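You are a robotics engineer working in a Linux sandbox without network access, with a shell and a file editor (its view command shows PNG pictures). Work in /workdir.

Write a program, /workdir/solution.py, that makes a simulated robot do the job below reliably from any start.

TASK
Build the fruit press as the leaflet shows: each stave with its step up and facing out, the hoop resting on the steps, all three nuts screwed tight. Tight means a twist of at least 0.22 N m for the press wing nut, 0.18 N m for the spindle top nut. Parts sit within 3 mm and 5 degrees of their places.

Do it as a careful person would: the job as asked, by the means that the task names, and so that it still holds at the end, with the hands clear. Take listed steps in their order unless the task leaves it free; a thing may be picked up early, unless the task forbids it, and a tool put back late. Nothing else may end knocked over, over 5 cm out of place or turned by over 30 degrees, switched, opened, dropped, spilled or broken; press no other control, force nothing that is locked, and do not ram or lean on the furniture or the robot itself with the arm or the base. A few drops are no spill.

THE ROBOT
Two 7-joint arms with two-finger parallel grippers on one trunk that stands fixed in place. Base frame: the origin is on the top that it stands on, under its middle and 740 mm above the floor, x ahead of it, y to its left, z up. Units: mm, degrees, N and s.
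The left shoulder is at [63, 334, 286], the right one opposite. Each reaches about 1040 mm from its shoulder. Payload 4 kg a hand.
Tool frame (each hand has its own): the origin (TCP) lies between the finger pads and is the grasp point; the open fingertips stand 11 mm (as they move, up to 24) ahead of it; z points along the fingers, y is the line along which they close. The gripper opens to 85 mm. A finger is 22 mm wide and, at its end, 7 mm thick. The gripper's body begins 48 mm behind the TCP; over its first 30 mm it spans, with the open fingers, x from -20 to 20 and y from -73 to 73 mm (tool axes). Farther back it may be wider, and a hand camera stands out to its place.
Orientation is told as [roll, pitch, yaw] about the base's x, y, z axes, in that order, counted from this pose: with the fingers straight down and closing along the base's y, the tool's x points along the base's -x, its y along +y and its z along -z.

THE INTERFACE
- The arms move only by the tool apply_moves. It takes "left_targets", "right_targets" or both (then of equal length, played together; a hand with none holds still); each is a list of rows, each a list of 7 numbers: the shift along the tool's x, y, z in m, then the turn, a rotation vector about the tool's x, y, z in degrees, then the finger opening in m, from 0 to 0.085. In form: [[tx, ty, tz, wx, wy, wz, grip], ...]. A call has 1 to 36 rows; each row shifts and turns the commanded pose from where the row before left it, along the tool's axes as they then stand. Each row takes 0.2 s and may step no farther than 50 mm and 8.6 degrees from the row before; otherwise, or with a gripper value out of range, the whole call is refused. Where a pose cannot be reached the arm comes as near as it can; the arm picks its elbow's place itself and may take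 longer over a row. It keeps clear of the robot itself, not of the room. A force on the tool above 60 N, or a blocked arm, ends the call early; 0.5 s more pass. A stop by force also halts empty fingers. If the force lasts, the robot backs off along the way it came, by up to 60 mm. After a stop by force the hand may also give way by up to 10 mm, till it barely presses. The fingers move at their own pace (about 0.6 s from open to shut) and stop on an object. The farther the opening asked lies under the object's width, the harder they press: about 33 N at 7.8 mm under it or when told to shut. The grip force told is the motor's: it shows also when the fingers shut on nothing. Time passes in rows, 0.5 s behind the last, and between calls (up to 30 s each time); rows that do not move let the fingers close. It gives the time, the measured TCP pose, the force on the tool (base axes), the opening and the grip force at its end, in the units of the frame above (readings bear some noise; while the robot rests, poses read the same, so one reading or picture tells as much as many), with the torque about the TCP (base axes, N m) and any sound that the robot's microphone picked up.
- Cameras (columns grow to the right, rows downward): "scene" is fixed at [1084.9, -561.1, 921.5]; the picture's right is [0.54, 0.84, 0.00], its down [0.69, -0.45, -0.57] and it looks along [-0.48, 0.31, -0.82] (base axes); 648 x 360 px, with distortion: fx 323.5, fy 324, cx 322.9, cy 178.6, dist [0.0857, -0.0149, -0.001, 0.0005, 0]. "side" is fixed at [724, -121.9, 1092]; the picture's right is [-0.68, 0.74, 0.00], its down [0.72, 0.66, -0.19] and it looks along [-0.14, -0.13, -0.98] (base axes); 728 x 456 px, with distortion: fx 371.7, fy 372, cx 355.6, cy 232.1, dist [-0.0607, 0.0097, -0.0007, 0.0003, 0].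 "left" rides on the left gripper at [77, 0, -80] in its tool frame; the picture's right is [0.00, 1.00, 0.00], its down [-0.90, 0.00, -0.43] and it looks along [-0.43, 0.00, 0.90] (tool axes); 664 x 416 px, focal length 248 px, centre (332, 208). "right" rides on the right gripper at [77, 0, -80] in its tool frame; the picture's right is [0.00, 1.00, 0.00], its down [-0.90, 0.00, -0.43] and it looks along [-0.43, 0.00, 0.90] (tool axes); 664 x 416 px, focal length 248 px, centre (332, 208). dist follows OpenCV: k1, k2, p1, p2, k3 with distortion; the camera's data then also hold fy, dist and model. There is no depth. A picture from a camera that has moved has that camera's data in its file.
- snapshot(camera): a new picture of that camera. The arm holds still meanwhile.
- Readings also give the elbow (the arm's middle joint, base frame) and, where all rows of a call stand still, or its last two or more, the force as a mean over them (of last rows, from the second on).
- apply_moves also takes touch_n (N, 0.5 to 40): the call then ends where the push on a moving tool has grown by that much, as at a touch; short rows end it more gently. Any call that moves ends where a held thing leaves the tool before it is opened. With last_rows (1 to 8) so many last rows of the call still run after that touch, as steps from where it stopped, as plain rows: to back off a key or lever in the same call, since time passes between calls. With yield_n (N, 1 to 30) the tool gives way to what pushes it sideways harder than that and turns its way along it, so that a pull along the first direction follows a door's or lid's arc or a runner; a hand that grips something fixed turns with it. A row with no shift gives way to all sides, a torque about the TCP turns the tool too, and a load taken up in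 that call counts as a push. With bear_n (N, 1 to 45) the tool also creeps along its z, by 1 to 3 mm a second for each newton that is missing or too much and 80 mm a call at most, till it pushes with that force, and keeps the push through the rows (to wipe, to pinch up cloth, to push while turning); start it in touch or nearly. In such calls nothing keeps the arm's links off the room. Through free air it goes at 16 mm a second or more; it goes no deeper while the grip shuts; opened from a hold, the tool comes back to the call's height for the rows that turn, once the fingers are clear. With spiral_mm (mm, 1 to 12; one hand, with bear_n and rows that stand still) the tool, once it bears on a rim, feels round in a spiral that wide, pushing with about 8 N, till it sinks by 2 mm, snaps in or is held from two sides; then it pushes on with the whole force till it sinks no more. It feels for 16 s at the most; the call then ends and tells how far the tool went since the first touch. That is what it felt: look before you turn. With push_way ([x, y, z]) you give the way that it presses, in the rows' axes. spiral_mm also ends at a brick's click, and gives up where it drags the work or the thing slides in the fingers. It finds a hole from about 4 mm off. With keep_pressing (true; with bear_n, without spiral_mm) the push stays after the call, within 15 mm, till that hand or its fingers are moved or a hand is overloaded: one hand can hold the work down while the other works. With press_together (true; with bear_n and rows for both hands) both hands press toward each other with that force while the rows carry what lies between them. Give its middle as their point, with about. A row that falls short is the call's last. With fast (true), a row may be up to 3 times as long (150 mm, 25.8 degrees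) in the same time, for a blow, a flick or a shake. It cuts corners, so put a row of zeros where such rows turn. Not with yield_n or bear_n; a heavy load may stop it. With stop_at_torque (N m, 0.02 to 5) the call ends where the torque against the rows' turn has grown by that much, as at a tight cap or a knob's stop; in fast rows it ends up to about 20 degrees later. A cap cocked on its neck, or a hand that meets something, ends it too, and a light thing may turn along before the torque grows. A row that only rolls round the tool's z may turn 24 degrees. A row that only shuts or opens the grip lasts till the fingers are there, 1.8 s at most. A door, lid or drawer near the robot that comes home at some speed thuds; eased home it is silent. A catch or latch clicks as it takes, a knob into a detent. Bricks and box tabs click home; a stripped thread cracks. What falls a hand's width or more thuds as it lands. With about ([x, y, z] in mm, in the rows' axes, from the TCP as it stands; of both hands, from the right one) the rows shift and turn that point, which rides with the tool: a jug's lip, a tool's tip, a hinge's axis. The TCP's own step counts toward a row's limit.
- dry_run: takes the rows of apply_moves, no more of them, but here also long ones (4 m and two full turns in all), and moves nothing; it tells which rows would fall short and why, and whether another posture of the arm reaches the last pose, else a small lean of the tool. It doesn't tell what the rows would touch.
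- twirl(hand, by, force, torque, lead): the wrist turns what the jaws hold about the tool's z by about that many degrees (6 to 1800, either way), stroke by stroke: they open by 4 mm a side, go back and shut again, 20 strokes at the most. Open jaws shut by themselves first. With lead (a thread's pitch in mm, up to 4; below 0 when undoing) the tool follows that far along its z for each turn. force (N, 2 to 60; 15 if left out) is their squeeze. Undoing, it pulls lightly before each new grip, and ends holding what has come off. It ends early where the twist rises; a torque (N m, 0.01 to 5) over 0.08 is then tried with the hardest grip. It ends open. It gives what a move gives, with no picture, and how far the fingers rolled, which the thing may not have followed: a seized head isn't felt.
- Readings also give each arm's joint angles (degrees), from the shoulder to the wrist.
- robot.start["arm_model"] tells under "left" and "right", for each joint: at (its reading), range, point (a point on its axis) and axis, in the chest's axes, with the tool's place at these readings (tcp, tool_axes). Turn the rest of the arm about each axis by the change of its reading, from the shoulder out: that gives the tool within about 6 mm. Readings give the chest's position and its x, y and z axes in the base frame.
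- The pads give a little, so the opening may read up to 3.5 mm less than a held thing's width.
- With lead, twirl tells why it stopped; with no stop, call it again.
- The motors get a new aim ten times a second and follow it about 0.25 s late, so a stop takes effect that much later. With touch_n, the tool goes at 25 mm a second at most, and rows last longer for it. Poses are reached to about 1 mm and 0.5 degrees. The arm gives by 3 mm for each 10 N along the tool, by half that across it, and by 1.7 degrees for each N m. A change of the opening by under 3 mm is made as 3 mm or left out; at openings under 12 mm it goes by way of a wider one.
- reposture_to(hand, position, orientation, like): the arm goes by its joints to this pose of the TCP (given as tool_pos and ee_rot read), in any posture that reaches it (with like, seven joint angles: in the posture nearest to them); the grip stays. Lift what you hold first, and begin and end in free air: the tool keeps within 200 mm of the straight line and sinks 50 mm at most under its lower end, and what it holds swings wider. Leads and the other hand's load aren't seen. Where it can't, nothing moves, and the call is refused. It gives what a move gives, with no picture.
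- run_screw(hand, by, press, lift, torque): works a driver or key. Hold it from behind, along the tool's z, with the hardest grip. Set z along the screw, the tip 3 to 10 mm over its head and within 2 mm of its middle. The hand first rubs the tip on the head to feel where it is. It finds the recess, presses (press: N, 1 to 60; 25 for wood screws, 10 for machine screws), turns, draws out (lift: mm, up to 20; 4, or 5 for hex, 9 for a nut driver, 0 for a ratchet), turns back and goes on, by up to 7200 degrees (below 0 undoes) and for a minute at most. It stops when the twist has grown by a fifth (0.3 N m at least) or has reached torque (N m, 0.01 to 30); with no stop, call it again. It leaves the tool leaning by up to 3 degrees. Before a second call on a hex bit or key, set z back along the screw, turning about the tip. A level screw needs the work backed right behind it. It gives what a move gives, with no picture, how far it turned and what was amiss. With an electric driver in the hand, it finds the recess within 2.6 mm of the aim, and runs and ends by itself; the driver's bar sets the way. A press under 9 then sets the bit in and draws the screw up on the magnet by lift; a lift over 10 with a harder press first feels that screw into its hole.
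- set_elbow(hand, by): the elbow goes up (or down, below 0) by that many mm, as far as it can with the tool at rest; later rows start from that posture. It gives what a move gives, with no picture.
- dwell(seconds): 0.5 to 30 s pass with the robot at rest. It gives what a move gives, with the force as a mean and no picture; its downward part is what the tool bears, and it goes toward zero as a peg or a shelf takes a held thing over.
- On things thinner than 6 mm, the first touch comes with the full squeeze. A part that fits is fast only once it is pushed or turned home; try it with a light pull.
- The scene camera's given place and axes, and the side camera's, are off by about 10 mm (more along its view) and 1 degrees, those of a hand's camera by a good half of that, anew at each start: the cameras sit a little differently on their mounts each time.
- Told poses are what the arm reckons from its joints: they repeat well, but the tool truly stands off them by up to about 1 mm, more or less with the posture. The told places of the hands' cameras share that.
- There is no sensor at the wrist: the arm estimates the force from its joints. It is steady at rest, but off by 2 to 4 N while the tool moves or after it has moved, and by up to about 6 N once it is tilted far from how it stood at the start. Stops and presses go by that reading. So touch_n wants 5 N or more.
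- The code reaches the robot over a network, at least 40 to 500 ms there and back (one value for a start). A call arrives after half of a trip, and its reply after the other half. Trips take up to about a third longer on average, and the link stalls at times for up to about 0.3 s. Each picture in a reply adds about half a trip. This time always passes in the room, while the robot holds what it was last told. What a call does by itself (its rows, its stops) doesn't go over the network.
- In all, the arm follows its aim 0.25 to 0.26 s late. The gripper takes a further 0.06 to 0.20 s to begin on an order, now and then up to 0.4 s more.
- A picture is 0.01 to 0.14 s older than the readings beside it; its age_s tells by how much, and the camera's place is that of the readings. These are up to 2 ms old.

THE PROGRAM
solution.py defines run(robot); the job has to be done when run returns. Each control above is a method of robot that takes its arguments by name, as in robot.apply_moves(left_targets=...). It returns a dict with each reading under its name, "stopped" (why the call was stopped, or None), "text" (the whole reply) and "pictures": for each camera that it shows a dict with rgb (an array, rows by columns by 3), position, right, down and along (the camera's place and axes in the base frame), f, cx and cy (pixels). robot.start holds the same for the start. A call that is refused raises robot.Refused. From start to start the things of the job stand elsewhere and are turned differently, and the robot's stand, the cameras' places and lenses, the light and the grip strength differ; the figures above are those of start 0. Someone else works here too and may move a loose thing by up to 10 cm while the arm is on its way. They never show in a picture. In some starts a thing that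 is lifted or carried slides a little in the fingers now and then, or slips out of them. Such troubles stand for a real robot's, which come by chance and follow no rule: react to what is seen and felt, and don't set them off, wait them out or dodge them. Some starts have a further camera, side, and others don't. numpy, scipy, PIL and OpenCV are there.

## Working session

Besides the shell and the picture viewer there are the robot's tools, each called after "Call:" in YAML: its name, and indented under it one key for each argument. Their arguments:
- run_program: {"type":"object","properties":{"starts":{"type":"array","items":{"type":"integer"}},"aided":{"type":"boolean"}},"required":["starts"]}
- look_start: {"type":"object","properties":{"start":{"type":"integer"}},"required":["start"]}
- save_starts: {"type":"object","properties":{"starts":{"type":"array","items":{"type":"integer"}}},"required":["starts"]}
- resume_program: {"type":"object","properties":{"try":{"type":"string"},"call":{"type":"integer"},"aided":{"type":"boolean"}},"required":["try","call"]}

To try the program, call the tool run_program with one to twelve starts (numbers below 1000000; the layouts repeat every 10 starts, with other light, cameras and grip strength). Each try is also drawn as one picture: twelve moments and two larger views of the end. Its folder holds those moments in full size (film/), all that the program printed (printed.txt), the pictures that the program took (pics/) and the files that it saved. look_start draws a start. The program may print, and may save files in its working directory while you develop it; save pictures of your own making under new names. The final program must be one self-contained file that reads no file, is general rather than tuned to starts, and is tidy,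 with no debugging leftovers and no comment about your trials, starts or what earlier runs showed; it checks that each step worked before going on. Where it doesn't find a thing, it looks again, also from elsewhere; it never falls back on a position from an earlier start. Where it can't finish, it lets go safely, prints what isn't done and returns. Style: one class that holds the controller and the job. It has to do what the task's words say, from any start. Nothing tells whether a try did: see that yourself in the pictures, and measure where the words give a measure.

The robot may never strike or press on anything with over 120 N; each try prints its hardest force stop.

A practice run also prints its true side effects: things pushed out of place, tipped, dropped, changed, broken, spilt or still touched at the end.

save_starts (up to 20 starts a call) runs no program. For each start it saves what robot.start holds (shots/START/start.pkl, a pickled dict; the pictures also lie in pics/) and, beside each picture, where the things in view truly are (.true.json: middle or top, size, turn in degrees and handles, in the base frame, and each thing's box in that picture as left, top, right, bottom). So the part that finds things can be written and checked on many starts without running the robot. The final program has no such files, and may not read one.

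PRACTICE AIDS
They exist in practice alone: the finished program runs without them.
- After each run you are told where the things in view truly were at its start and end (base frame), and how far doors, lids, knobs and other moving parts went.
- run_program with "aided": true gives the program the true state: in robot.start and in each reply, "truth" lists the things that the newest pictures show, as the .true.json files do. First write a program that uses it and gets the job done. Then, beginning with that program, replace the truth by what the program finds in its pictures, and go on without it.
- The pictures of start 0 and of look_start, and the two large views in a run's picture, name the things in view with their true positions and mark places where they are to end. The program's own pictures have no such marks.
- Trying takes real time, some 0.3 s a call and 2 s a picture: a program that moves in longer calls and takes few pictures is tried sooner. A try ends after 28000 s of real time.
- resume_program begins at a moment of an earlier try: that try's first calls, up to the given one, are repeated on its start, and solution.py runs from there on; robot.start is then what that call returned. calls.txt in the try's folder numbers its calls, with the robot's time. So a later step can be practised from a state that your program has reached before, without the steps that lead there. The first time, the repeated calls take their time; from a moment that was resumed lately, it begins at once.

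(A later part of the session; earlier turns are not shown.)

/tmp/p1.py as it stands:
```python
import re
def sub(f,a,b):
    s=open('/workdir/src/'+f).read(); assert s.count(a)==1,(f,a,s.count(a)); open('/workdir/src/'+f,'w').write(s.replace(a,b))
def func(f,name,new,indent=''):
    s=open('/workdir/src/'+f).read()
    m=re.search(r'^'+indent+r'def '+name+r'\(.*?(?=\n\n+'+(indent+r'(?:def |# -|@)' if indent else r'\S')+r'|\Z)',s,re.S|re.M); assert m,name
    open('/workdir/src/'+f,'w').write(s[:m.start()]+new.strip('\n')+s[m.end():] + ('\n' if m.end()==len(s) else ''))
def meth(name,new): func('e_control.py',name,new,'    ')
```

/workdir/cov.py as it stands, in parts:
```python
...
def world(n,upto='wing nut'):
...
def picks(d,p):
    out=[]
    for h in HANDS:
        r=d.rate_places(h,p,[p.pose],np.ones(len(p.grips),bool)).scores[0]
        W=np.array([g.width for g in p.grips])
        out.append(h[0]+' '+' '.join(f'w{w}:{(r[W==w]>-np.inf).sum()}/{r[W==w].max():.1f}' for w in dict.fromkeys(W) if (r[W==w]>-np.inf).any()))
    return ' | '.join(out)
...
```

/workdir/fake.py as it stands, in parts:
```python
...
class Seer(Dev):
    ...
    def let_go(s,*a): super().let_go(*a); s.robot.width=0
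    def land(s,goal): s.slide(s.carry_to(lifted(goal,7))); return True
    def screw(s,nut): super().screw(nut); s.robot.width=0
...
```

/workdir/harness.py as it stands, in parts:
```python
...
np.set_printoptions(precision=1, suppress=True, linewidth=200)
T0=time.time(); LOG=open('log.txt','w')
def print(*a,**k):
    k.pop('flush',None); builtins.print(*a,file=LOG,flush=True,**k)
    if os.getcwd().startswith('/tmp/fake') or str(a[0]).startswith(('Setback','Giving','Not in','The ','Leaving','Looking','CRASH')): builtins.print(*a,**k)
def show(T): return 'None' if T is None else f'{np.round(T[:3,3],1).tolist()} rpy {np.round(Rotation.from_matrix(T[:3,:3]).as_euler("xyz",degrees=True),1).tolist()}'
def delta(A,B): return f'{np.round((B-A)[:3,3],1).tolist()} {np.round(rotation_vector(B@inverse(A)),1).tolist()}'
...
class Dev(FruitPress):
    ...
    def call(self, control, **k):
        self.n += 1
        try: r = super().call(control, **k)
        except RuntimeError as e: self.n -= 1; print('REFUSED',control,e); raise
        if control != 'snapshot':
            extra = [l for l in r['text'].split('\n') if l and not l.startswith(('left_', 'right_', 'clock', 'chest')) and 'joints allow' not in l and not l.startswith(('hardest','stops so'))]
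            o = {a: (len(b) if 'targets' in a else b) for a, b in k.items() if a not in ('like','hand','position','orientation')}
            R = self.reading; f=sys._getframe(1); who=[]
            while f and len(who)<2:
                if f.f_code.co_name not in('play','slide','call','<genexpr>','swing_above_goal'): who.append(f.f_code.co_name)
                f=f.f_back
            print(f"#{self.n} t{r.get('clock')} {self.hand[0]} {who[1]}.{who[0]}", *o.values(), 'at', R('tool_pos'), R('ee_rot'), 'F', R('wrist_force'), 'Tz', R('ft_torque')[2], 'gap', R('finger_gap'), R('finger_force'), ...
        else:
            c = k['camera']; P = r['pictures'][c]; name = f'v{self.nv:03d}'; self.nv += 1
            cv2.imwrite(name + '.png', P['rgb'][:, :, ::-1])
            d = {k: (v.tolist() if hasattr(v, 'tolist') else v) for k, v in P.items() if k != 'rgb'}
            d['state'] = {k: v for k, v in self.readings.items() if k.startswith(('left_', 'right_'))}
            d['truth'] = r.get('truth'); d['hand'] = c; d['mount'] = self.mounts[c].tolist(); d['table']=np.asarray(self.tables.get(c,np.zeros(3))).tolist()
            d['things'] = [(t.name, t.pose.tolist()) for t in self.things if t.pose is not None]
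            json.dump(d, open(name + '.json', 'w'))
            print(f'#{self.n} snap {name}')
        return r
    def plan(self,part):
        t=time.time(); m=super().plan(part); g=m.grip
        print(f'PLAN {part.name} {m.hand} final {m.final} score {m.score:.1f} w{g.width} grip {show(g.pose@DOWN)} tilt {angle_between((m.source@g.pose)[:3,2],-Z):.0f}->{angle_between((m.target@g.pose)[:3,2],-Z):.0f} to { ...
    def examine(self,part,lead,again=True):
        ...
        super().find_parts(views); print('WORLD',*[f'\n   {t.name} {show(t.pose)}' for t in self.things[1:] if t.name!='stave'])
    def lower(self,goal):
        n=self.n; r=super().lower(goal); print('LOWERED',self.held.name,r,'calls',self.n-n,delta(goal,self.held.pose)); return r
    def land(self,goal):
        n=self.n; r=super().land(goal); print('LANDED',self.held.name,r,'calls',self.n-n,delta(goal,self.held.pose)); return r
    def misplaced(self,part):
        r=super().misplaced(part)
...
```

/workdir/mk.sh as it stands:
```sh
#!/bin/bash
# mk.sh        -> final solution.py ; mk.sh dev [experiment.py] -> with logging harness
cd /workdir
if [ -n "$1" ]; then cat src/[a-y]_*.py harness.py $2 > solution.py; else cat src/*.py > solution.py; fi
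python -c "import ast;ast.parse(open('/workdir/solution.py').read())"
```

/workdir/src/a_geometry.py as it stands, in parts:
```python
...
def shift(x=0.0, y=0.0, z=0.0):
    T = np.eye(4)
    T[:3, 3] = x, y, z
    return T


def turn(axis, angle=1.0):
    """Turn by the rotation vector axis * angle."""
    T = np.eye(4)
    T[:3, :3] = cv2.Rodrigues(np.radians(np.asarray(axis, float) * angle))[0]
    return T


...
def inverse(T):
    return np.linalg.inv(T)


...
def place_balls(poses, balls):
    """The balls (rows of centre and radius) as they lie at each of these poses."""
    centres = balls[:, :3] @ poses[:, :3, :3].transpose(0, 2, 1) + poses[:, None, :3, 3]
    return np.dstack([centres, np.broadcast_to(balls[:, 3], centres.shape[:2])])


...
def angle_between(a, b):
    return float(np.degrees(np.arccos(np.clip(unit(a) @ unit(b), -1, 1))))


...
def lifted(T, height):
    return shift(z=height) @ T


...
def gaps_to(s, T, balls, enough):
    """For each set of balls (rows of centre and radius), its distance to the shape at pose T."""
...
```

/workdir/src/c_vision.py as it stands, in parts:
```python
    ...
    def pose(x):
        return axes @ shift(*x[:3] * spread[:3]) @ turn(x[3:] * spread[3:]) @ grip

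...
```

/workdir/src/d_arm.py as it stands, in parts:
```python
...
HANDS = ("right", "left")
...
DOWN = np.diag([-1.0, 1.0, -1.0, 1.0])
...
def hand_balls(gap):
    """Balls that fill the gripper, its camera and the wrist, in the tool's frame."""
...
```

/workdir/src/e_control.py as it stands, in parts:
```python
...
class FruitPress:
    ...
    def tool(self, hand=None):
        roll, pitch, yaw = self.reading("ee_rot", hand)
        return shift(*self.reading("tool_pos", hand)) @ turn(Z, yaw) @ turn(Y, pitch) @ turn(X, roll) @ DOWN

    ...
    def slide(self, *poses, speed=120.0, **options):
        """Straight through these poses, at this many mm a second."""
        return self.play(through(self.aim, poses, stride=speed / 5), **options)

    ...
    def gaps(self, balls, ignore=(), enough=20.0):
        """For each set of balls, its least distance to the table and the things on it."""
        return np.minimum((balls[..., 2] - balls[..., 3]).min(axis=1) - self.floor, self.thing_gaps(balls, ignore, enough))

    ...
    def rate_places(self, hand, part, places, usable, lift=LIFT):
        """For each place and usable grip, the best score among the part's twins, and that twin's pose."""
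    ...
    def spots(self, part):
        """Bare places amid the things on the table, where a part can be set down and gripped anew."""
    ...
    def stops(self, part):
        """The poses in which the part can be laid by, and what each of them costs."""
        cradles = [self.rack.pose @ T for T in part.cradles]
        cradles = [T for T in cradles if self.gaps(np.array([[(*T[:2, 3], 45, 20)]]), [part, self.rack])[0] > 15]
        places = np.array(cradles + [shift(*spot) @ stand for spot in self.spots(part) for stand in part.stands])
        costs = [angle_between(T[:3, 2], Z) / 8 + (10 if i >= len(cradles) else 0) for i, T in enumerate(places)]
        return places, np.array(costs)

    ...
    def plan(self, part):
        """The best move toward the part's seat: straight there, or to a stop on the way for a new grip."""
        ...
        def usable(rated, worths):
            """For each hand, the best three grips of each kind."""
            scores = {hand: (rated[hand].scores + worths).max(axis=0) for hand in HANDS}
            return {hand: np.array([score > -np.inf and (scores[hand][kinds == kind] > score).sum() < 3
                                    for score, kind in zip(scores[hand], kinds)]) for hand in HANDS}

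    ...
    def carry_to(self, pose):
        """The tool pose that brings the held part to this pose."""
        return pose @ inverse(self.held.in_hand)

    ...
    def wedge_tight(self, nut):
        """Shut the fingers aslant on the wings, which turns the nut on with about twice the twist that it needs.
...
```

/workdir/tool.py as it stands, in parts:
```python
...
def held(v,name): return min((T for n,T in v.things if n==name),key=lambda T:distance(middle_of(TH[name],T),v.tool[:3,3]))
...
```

```bash
cd /workdir; export OMP_NUM_THREADS=1; python - <<'E'
s=open('harness.py').read()
s=s.replace("""    def lower(self,goal):
        n=self.n; r=super().lower(goal); print('LOWERED',self.held.name,r,'calls',self.n-n,delta(goal,self.held.pose)); return r
    def land(self,goal):
        n=self.n; r=super().land(goal); print('LANDED',self.held.name,r,'calls',self.n-n,delta(goal,self.held.pose)); return r
""","""    def lower(self,berth):
        n=self.n; r=super().lower(berth); print('LOWERED',self.held.name,r,'calls',self.n-n,delta(self.base.pose@berth,self.held.pose)); return r
    def press(self,goal,height):
        r=super().press(goal,height); T=self.tool()
        print(f'   PRESSED {self.held.name} to {r:.1f} off aim',np.round(T[:3,:3].T@(T-self.aim)[:3,3],1),'grip',show(inverse(self.held.grip.pose)@inverse(self.held.in_hand))); return r
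    def land(self,berth):
        n=self.n; r=super().land(berth); print('LANDED',self.held.name,r,'calls',self.n-n,delta(self.base.pose@berth,self.held.pose)); return r
""")
s=s.replace("        self.n += 1\n","        self.n += 1\n        if time.time()-T0>LIMIT: raise TimeoutError\n")
s=s.replace("T0=time.time();","LIMIT=4200; T0=time.time();")
s=s.replace("w{g.width} grip","w{g.width}{\"R\"*g.rough} grip")
open('harness.py','w').write(s)
s=open('fake.py').read()
s=s.replace("def land(s,goal): s.slide(s.carry_to(lifted(goal,7))); return True","def land(s,b): s.slide(s.carry_to(lifted(s.base.pose@b,7))); return True\n    def wedge_tight(s,nut): s.robot.width=27; return super().wedge_tight(nut)")
open('fake.py','w').write(s)
E
./mk.sh dev; (timeout 500 python -u fake.py 5 > /tmp/f5.txt 2>&1 & timeout 500 python -u fake.py 9 > /tmp/f9.txt 2>&1; wait); grep -h "Setback\|Giving\|Not in\|The \|Error\|!!\|PLAN [whpbt]\|Looking\|Leaving" /tmp/f5.txt /tmp/f9.txt | cut -c1-200; tail -5 /tmp/f5.txt | cut -c1-200
```

```text
PLAN hoop right final True score 1.1 w4 grip [53.5, 0.0, 43.4] rpy [0.0, 0.0, 90.0] tilt 5->0 to [550.7, -169.0, 118.0] rpy [0.0, 0.0, 120.0] 2.4s
PLAN plunger right final False score -4.5 w26 grip [-2.6, 0.0, 91.7] rpy [0.0, 15.0, 180.0] tilt 15->15 to [450.7, 51.0, 0.0] rpy [0.0, 0.0, 120.0] 2.7s
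PLAN plunger right final True score 1.9 w26 grip [0.0, 0.0, 97.0] rpy [0.0, 0.0, 0.0] tilt 0->0 to [550.7, -169.0, 30.0] rpy [0.0, 0.0, -160.0] 2.5s
PLAN beam right final True score 4.5 w10 grip [0.0, 0.0, 86.0] rpy [0.0, 0.0, -90.0] tilt 0->0 to [550.7, -169.0, 170.0] rpy [0.0, 0.0, 0.0] 0.3s
PLAN wing nut right final False score -0.8 w26.0R grip [18.0, 21.4, 18.5] rpy [-7.6, 41.6, 57.8] tilt 48->48 to [356.5, 42.8, 9.5] rpy [90.0, -16.0, -144.7] 3.6s
PLAN wing nut right final False score -20.8 w17.2 grip [3.9, 22.1, 8.6] rpy [-90.0, 0.0, -10.0] tilt 6->10 to [316.6, -257.9, 26.3] rpy [90.0, 0.0, 89.1] 33.9s
PLAN wing nut right final False score -5.2 w42 grip [0.0, -11.6, 22.2] rpy [0.0, 60.0, -90.0] tilt 30->60 to [370.7, 51.0, 0.0] rpy [0.0, 0.0, -150.0] 9.8s
PLAN wing nut right final True score 4.5 w42 grip [0.0, 0.0, 28.9] rpy [0.0, 0.0, -90.0] tilt 0->0 to [468.7, -169.0, 186.0] rpy [0.0, 0.0, 0.0] 2.0s
PLAN wing nut right final False score -2.3 w14.0R grip [-16.8, 22.6, 3.7] rpy [-87.3, 17.3, 65.8] tilt 48->48 to [345.7, 42.3, 9.6] rpy [90.0, 17.0, 150.0] 4.3s
PLAN wing nut right final False score -22.1 w17.2 grip [0.0, 22.4, 8.6] rpy [-90.0, 0.0, 0.0] tilt 17->0 to [368.6, -258.7, 26.3] rpy [90.0, 0.0, 89.1] 29.2s
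PLAN wing nut right final False score -6.1 w42 grip [0.0, 12.6, 20.1] rpy [0.0, 70.0, 90.0] tilt 20->52 to [370.7, 51.0, 2.7] rpy [18.0, 0.0, -120.0] 7.5s
PLAN wing nut right final True score 4.2 w42 grip [0.0, 0.0, 28.9] rpy [0.0, 0.0, -90.0] tilt 18->0 to [632.7, -169.0, 186.0] rpy [0.0, 0.0, 0.0] 1.8s
PLAN bar right final False score 1.4 w14.0R grip [-18.2, 16.4, 5.0] rpy [-93.2, -2.9, 48.1] tilt 48->48 to [348.4, 45.4, 14.8] rpy [90.0, 0.0, 157.8] 9.0s
PLAN bar right final False score 1.4 w14.0R grip [-18.2, 16.4, 5.0] rpy [-93.2, -2.9, 48.1] tilt 48->48 to [348.4, 45.4, 14.8] rpy [90.0, 0.0, 157.8] 11.5s
PLAN bar right final False score 1.4 w14.0R grip [-18.2, 16.4, 5.0] rpy [-93.2, -2.9, 48.1] tilt 48->48 to [348.4, 45.4, 14.8] rpy [90.0, 0.0, 157.8] 11.9s
PLAN bar right final False score 1.4 w14.0R grip [-18.2, 16.4, 5.0] rpy [-93.2, -2.9, 48.1] tilt 48->48 to [348.4, 45.4, 14.8] rpy [90.0, 0.0, 157.8] 12.0s
PLAN bar right final False score 1.4 w14.0R grip [-18.2, 16.4, 5.0] rpy [-93.2, -2.9, 48.1] tilt 48->48 to [348.4, 45.4, 14.8] rpy [90.0, -0.0, 157.8] 12.2s
PLAN bar right final False score 1.4 w14.0R grip [-18.2, 16.4, 5.0] rpy [-93.2, -2.9, 48.1] tilt 48->48 to [348.4, 45.4, 14.8] rpy [90.0, 0.0, 157.8] 13.4s
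PLAN bar right final False score 1.4 w14.0R grip [-18.2, 16.4, 5.0] rpy [-93.2, -2.9, 48.1] tilt 48->48 to [348.4, 45.4, 14.8] rpy [90.0, 0.0, 157.8] 14.4s
PLAN bar right final False score 1.4 w14.0R grip [-18.2, 16.4, 5.0] rpy [-93.2, -2.9, 48.1] tilt 48->48 to [348.4, 45.4, 14.8] rpy [90.0, 0.0, 157.8] 13.4s
PLAN bar right final False score 1.4 w14.0R grip [-18.2, 16.4, 5.0] rpy [-93.2, -2.9, 48.1] tilt 48->48 to [348.4, 45.4, 14.8] rpy [90.0, 0.0, 157.8] 13.8s
PLAN bar right final False score 1.4 w14.0R grip [-18.2, 16.4, 5.0] rpy [-93.2, -2.9, 48.1] tilt 48->48 to [348.4, 45.4, 14.8] rpy [90.0, -0.0, 157.8] 13.3s
PLAN bar right final False score 1.4 w14.0R grip [-18.2, 16.4, 5.0] rpy [-93.2, -2.9, 48.1] tilt 48->48 to [348.4, 45.4, 14.8] rpy [90.0, -0.0, 157.8] 12.4s
PLAN bar right final False score 1.4 w14.0R grip [-18.2, 16.4, 5.0] rpy [-93.2, -2.9, 48.1] tilt 48->48 to [348.4, 45.4, 14.8] rpy [90.0, -0.0, 157.8] 12.4s
Giving up: the bar would not go in.
Not in place: bar, top nut.
PLAN hoop left final True score 1.2 w4 grip [53.5, 0.0, 43.4] rpy [0.0, 0.0, -90.0] tilt 3->0 to [367.0, 129.9, 118.0] rpy [0.0, 0.0, 164.1] 3.7s
PLAN plunger left final True score 1.7 w26 grip [0.0, 0.0, 97.0] rpy [0.0, 0.0, 0.0] tilt 3->0 to [367.0, 129.9, 30.0] rpy [0.0, 0.0, 64.1] 1.5s
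PLAN beam left final True score 4.7 w10 grip [0.0, 0.0, 86.0] rpy [0.0, 0.0, -90.0] tilt 0->0 to [367.0, 129.9, 170.0] rpy [0.0, 0.0, -135.9] 0.3s
PLAN wing nut left final False score -9.1 w42 grip [0.0, -19.6, 19.0] rpy [0.0, 80.0, -90.0] tilt 13->62 to [467.0, -30.1, 2.7] rpy [-18.0, 0.0, -30.0] 7.3s
PLAN wing nut left final True score 4.3 w42 grip [0.0, 0.0, 28.9] rpy [0.0, 0.0, -90.0] tilt 18->0 to [308.1, 72.8, 186.0] rpy [0.0, 0.0, -135.9] 2.9s
PLAN wing nut left final True score 4.7 w42 grip [0.0, 0.0, 28.9] rpy [0.0, 0.0, -90.0] tilt 0->0 to [425.9, 187.0, 186.0] rpy [0.0, 0.0, -135.9] 2.4s
PLAN bar right final False score -17.9 w27.6 grip [0.0, 17.5, 28.7] rpy [0.0, -30.0, -90.0] tilt 33->30 to [467.0, -30.1, 0.0] rpy [0.0, 0.0, 0.0] 0.8s
PLAN bar right final True score 2.9 w27.6 grip [0.0, 0.0, 25.9] rpy [0.0, 0.0, 0.0] tilt 0->0 to [367.0, 129.9, 230.5] rpy [0.0, 0.0, -135.9] 0.3s
PLAN top nut left final False score -26.0 w27 grip [-16.0, 0.0, 1.3] rpy [180.0, -60.0, 180.0] tilt 44->30 to [467.0, -30.1, 13.4] rpy [150.0, 90.0, 0.0] 41.9s
PLAN top nut left final False score -7.8 w27 grip [-18.2, 0.0, 21.0] rpy [0.0, -60.0, 0.0] tilt 30->45 to [467.0, -30.1, 2.1] rpy [0.0, 15.0, 30.0] 7.2s
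PLAN top nut left final True score 4.0 w27 grip [0.0, 0.0, 29.0] rpy [0.0, 0.0, 0.0] tilt 15->0 to [367.0, 129.9, 242.5] rpy [0.0, 0.0, 44.1] 5.5s
The press is built and its three nuts are tight.
Giving up: the bar would not go in.
#700 t1096.8 r clear_away.travel 3 at [367.1  43.2 150. ] [ -0.  -48.  153.5] F [0. 0. 0.] Tz 0.0 gap 22.0 0.0 J [ 27  52  -1  76 -37  86 -41]
#701 t1098.1 r clear_away.travel 3 at [367.1  43.2 250. ] [ -0.  -48.  153.5] F [0. 0. 0.] Tz 0.0 gap 22.0 0.0 J [ 27  44  -1  70 -37  97 -48]
#702 t1102.0 r clear_away.travel 16 at [ 387.7 -564.7  400. ] [ -0.  -0. 145.] F [0. 0. 0.] Tz 0.0 gap 22.0 0.0 J [-17  12  25  76  -5  92   6]
Not in place: bar, top nut.
```

```bash
cd /workdir; export OMP_NUM_THREADS=1; cat > /tmp/t.py <<'E'
from cov import *
for n in (5,6,9,4,8):
  d=world(n,'bar'); p=d.upper_parts[5]
  builtins.print(n,show(p.pose),picks(d,p))
  if n==5:
    p.pose=shift(348,45,13.8)@turn(Z,158)@turn(X,90); builtins.print(picks(d,p))
    for g in p.grips[20::2]:
        T=p.pose@g.pose; B=hand_balls(g.width); 
        builtins.print(show(g.pose@DOWN), f'{g.cost:.1f} tilt {angle_between(T[:3,2],-Z):.0f}', [round(gaps_to(p.shape,np.eye(4),place_balls(g.pose[None],hand_balls(w)),5)[0],1) for w in (g.width+4,g.opening)], round(d.gaps(place_balls(T[None],B),[p])[0],1))
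E
python /tmp/t.py | head -50
```

```text
5 [321.4, -395.8, 13.8] rpy [90.0, 0.0, 157.8] r w27.6:45/-0.6 | l w27.6:30/-2.9
r w27.6:19/-0.4 | l w27.6:71/-2.9
[0.0, 12.9, 26.8] rpy [0.0, -30.0, -90.0] 3.0 tilt 60 [np.float64(-2.0), np.float64(-1.2)] 5.4
[0.0, 15.5, 25.3] rpy [0.0, -30.0, -90.0] 2.6 tilt 60 [np.float64(-0.6), np.float64(0.0)] 8.0
[0.0, 19.0, 23.3] rpy [0.0, -30.0, -90.0] 2.0 tilt 60 [np.float64(-2.2), np.float64(-1.4)] 11.5
[0.0, 22.4, 21.3] rpy [0.0, -30.0, -90.0] 2.6 tilt 60 [np.float64(-1.5), np.float64(-0.9)] 14.9
[0.0, 25.0, 19.8] rpy [0.0, -30.0, -90.0] 3.0 tilt 60 [np.float64(1.1), np.float64(1.3)] 17.5
[0.0, 13.9, 28.5] rpy [0.0, -30.0, -90.0] 3.7 tilt 60 [np.float64(-0.1), np.float64(0.8)] 6.4
[0.0, 16.5, 27.0] rpy [0.0, -30.0, -90.0] 3.3 tilt 60 [np.float64(0.8), np.float64(1.5)] 9.0
[0.0, 20.0, 25.0] rpy [0.0, -30.0, -90.0] 2.7 tilt 60 [np.float64(-0.3), np.float64(0.6)] 12.5
[0.0, 23.4, 23.0] rpy [0.0, -30.0, -90.0] 3.3 tilt 60 [np.float64(0.1), np.float64(1.0)] 15.9
[0.0, 26.0, 21.5] rpy [0.0, -30.0, -90.0] 3.7 tilt 60 [np.float64(2.0), np.float64(2.6)] 18.5
[0.0, 14.9, 30.2] rpy [0.0, -30.0, -90.0] 4.4 tilt 60 [np.float64(1.9), np.float64(2.7)] 7.4
[0.0, 17.5, 28.7] rpy [0.0, -30.0, -90.0] 3.9 tilt 60 [np.float64(2.0), np.float64(3.5)] 10.0
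[0.0, 21.0, 26.7] rpy [0.0, -30.0, -90.0] 3.3 tilt 60 [np.float64(1.7), np.float64(2.5)] 13.5
[0.0, 24.4, 24.7] rpy [0.0, -30.0, -90.0] 3.9 tilt 60 [np.float64(2.0), np.float64(2.9)] 16.9
[0.0, 27.0, 23.2] rpy [0.0, -30.0, -90.0] 4.4 tilt 60 [np.float64(2.0), np.float64(4.0)] 19.5
[0.0, 18.1, 25.0] rpy [0.0, -45.0, -90.0] 3.0 tilt 45 [np.float64(-0.2), np.float64(0.6)] 7.5
[0.0, 20.3, 22.9] rpy [0.0, -45.0, -90.0] 2.6 tilt 45 [np.float64(0.2), np.float64(0.9)] 9.6
[0.0, 23.1, 20.1] rpy [0.0, -45.0, -90.0] 2.0 tilt 45 [np.float64(-0.2), np.float64(0.6)] 12.4
[0.0, 25.9, 17.3] rpy [0.0, -45.0, -90.0] 2.6 tilt 45 [np.float64(-0.2), np.float64(0.6)] 15.2
[0.0, 28.0, 15.1] rpy [0.0, -45.0, -90.0] 3.0 tilt 45 [np.float64(0.8), np.float64(1.5)] 17.4
[0.0, 19.6, 26.5] rpy [0.0, -45.0, -90.0] 3.7 tilt 45 [np.float64(1.8), np.float64(2.6)] 8.9
[0.0, 21.7, 24.3] rpy [0.0, -45.0, -90.0] 3.3 tilt 45 [np.float64(1.9), np.float64(2.7)] 11.0
[0.0, 24.5, 21.5] rpy [0.0, -45.0, -90.0] 2.7 tilt 45 [np.float64(1.8), np.float64(2.6)] 13.8
[0.0, 27.3, 18.7] rpy [0.0, -45.0, -90.0] 3.3 tilt 45 [np.float64(1.8), np.float64(2.6)] 16.6
[0.0, 29.5, 16.6] rpy [0.0, -45.0, -90.0] 3.7 tilt 45 [np.float64(2.0), np.float64(3.3)] 18.8
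[0.0, 21.0, 27.9] rpy [0.0, -45.0, -90.0] 4.4 tilt 45 [np.float64(2.0), np.float64(4.6)] 10.3
[0.0, 23.1, 25.7] rpy [0.0, -45.0, -90.0] 3.9 tilt 45 [np.float64(2.0), np.float64(4.6)] 12.4
[0.0, 25.9, 22.9] rpy [0.0, -45.0, -90.0] 3.3 tilt 45 [np.float64(2.0), np.float64(4.6)] 15.2
[0.0, 28.7, 20.1] rpy [0.0, -45.0, -90.0] 3.9 tilt 45 [np.float64(2.0), np.float64(4.6)] 18.1
[0.0, 30.9, 18.0] rpy [0.0, -45.0, -90.0] 4.4 tilt 45 [np.float64(2.0), np.float64(5.0)] 20.0
[0.0, 22.8, 22.0] rpy [0.0, -60.0, -90.0] 3.0 tilt 30 [np.float64(1.6), np.float64(2.4)] 10.5
[0.0, 24.3, 19.4] rpy [0.0, -60.0, -90.0] 2.6 tilt 30 [np.float64(1.1), np.float64(1.9)] 12.0
[0.0, 26.3, 16.0] rpy [0.0, -60.0, -90.0] 2.0 tilt 30 [np.float64(1.8), np.float64(2.6)] 14.0
[0.0, 28.3, 12.5] rpy [0.0, -60.0, -90.0] 2.6 tilt 30 [np.float64(1.2), np.float64(2.0)] 16.0
[0.0, 29.8, 9.9] rpy [0.0, -60.0, -90.0] 3.0 tilt 30 [np.float64(1.3), np.float64(2.2)] 17.5
[0.0, 24.5, 23.0] rpy [0.0, -60.0, -90.0] 3.7 tilt 30 [np.float64(2.0), np.float64(4.4)] 12.3
[0.0, 26.0, 20.4] rpy [0.0, -60.0, -90.0] 3.3 tilt 30 [np.float64(2.0), np.float64(3.9)] 13.8
[0.0, 28.0, 17.0] rpy [0.0, -60.0, -90.0] 2.7 tilt 30 [np.float64(2.0), np.float64(4.6)] 15.8
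[0.0, 30.0, 13.5] rpy [0.0, -60.0, -90.0] 3.3 tilt 30 [np.float64(2.0), np.float64(3.9)] 17.8
[0.0, 31.5, 10.9] rpy [0.0, -60.0, -90.0] 3.7 tilt 30 [np.float64(2.0), np.float64(4.1)] 19.3
[0.0, 26.2, 24.0] rpy [0.0, -60.0, -90.0] 4.4 tilt 30 [np.float64(2.0), np.float64(5.0)] 14.0
[0.0, 27.7, 21.4] rpy [0.0, -60.0, -90.0] 3.9 tilt 30 [np.float64(2.0), np.float64(5.0)] 15.5
[0.0, 29.7, 18.0] rpy [0.0, -60.0, -90.0] 3.3 tilt 30 [np.float64(2.0), np.float64(5.0)] 17.5
[0.0, 31.7, 14.5] rpy [0.0, -60.0, -90.0] 3.9 tilt 30 [np.float64(2.0), np.float64(5.0)] 19.5
[0.0, 33.2, 11.9] rpy [0.0, -60.0, -90.0] 4.4 tilt 30 [np.float64(2.0), np.float64(5.0)] 20.0
6 [379.8, -146.9, 13.8] rpy [90.0, 0.0, 42.1] r w27.6:71/-0.4 | l w27.6:15/-4.8
9 [296.9, -216.1, 8.7] rpy [2.8, 0.3, 56.4] r w27.6:27/-1.7 | l 
4 [247.6, -347.5, 9.4] rpy [6.5, -5.2, 78.5] r  | l 
```

```bash
cd /workdir; export OMP_NUM_THREADS=1; cat > /tmp/p2.py <<'E'
exec(open('/tmp/p1.py').read())
f='e_control.py'
sub(f,'''            """For each hand, the best three grips of each kind."""
            scores = {hand: (rated[hand].scores + worths).max(axis=0) for hand in HANDS}
            return {hand: np.array([score > -np.inf and (scores[hand][kinds == kind] > score).sum() < 3''','''            """For each hand, the best few grips of each kind."""
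            scores = {hand: (rated[hand].scores + worths).max(axis=0) for hand in HANDS}
            few = max(3, 150 // (kinds.max() + 1))
            return {hand: np.array([score > -np.inf and (scores[hand][kinds == kind] > score).sum() < few''')
E
python /tmp/p2.py; ./mk.sh dev; cat > /tmp/t.py <<'E'
from cov import *
for n in (5,6,9,4,8,1,2):
  d=world(n,'bar'); p=d.upper_parts[5]
  if n==4: p.pose=shift(249,-349,20)@turn(Z,78)@turn(Y,-23)@shift(z=-6)
  if n==8: p.pose=shift(237,-348,20)@turn(Z,56)@turn(Y,-17)@shift(z=-6)
  builtins.print(n,show(p.pose),picks(d,p))
  d.plan(p)
E
python /tmp/t.py | cut -c1-200
```

```text
5 [321.4, -395.8, 13.8] rpy [90.0, 0.0, 157.8] r w27.6:45/-0.6 | l w27.6:30/-2.9
PLAN bar right final False score 1.4 w14.0R grip [-18.2, 16.4, 5.0] rpy [-93.2, -2.9, 48.1] tilt 48->48 to [348.4, 45.4, 14.8] rpy [90.0, 0.0, 157.8] 9.9s
6 [379.8, -146.9, 13.8] rpy [90.0, 0.0, 42.1] r w27.6:71/-0.4 | l w27.6:15/-4.8
PLAN bar right final False score -14.8 w27.6 grip [0.0, 13.9, 28.5] rpy [0.0, -30.0, -90.0] tilt 60->30 to [128.5, 171.3, 0.0] rpy [0.0, 0.0, -60.0] 1.1s
9 [296.9, -216.1, 8.7] rpy [2.8, 0.3, 56.4] r w27.6:27/-1.7 | l 
PLAN bar right final False score -13.1 w27.6 grip [0.0, 17.5, 28.7] rpy [0.0, -30.0, -90.0] tilt 33->30 to [467.0, -30.1, 0.0] rpy [0.0, 0.0, -30.0] 0.9s
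4 [249.5, -346.7, 14.5] rpy [-0.0, -23.0, 78.0] r w27.6:8/-1.9 | l 
PLAN bar right final True score -2.1 w27.6 grip [-11.0, 0.0, 25.0] rpy [0.0, -30.0, 0.0] tilt 53->30 to [550.8, -168.9, 230.5] rpy [0.0, 0.0, 0.0] 0.2s
8 [238.0, -346.5, 14.3] rpy [0.0, -17.0, 56.0] r w27.6:14/-3.1 | l w27.6:8/-2.1
PLAN bar left final True score -3.0 w27.6 grip [-10.0, 0.0, 23.3] rpy [0.0, -30.0, 0.0] tilt 13->30 to [550.5, -167.8, 230.5] rpy [0.0, 0.0, 0.0] 0.2s
1 [196.7, -351.6, 8.0] rpy [0.0, 0.0, 171.4] r w27.6:2/-5.3 | l w27.6:4/-8.0
PLAN bar right final False score -16.4 w27.6 grip [0.0, 21.0, 27.9] rpy [0.0, -45.0, -90.0] tilt 45->45 to [379.0, 54.4, 0.0] rpy [0.0, 0.0, 60.0] 0.7s
2 [259.4, -348.3, 5.3] rpy [3.3, -0.8, 35.6] r  | l 
PLAN bar left final False score -0.6 w40.0R grip [0.4, 1.2, 28.7] rpy [-2.0, 2.7, 39.3] tilt 0->0 to [465.3, 50.8, 7.0] rpy [3.3, -0.8, -9.4] 4.2s
```

```bash
cd /workdir; export OMP_NUM_THREADS=1; cat > /tmp/t.py <<'E'
from cov import *
d=world(5,'bar'); p=d.upper_parts[5]; al=np.ones(len(p.grips),bool)
builtins.print(d.spots(p))
places,costs=d.stops(p)
for h in HANDS:
    a=d.rate_places(h,p,[p.pose],al).scores[0]; b=d.rate_places(h,p,places,al).scores.max(axis=0)
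    builtins.print(h,np.nonzero(a>-99)[0],np.nonzero(b>-99)[0])
E
python /tmp/t.py | cut -c1-400
```

```text
[[350.7  51.    0. ]
 [370.7  51.    0. ]]
right [ 51  53  55  57  59  61  63  65  67  69  71  73  75  77  79  80  81  82  83  84  85  86  87  88  89  90  91  92  93  94  95  96  97  98  99 100 101 102 103 104 105 106 107 108 109] [  8   9  10  11  30  39  40  42  47  49  60  69  70  79  99 109]
left [ 80  81  82  83  84  85  86  87  88  89  90  91  92  93  94  95  96  97  98  99 100 101 102 103 104 105 106 107 108 109] [  8   9  10  11  30  39  40  42  47  49  60  69  70  79  99 109]
```

```bash
cd /workdir; export OMP_NUM_THREADS=1; sed -i 's/150 \/\/ (kinds.max/200 \/\/ (kinds.max/' src/e_control.py; ./mk.sh dev; cat > /tmp/t.py <<'E'
from cov import *
d=world(5,'bar'); p=d.upper_parts[5]; d.plan(p)
E
python /tmp/t.py | cut -c1-200; free -m
```

```text
PLAN bar right final False score -13.9 w27.6 grip [0.0, 19.6, 26.5] rpy [0.0, 45.0, 90.0] tilt 45->45 to [370.7, 51.0, 0.0] rpy [0.0, 0.0, -120.0] 1.0s
               total        used        free      shared  buff/cache   available
Mem:            3984         353        3513          13         346        3631
Swap:              0           0           0
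```

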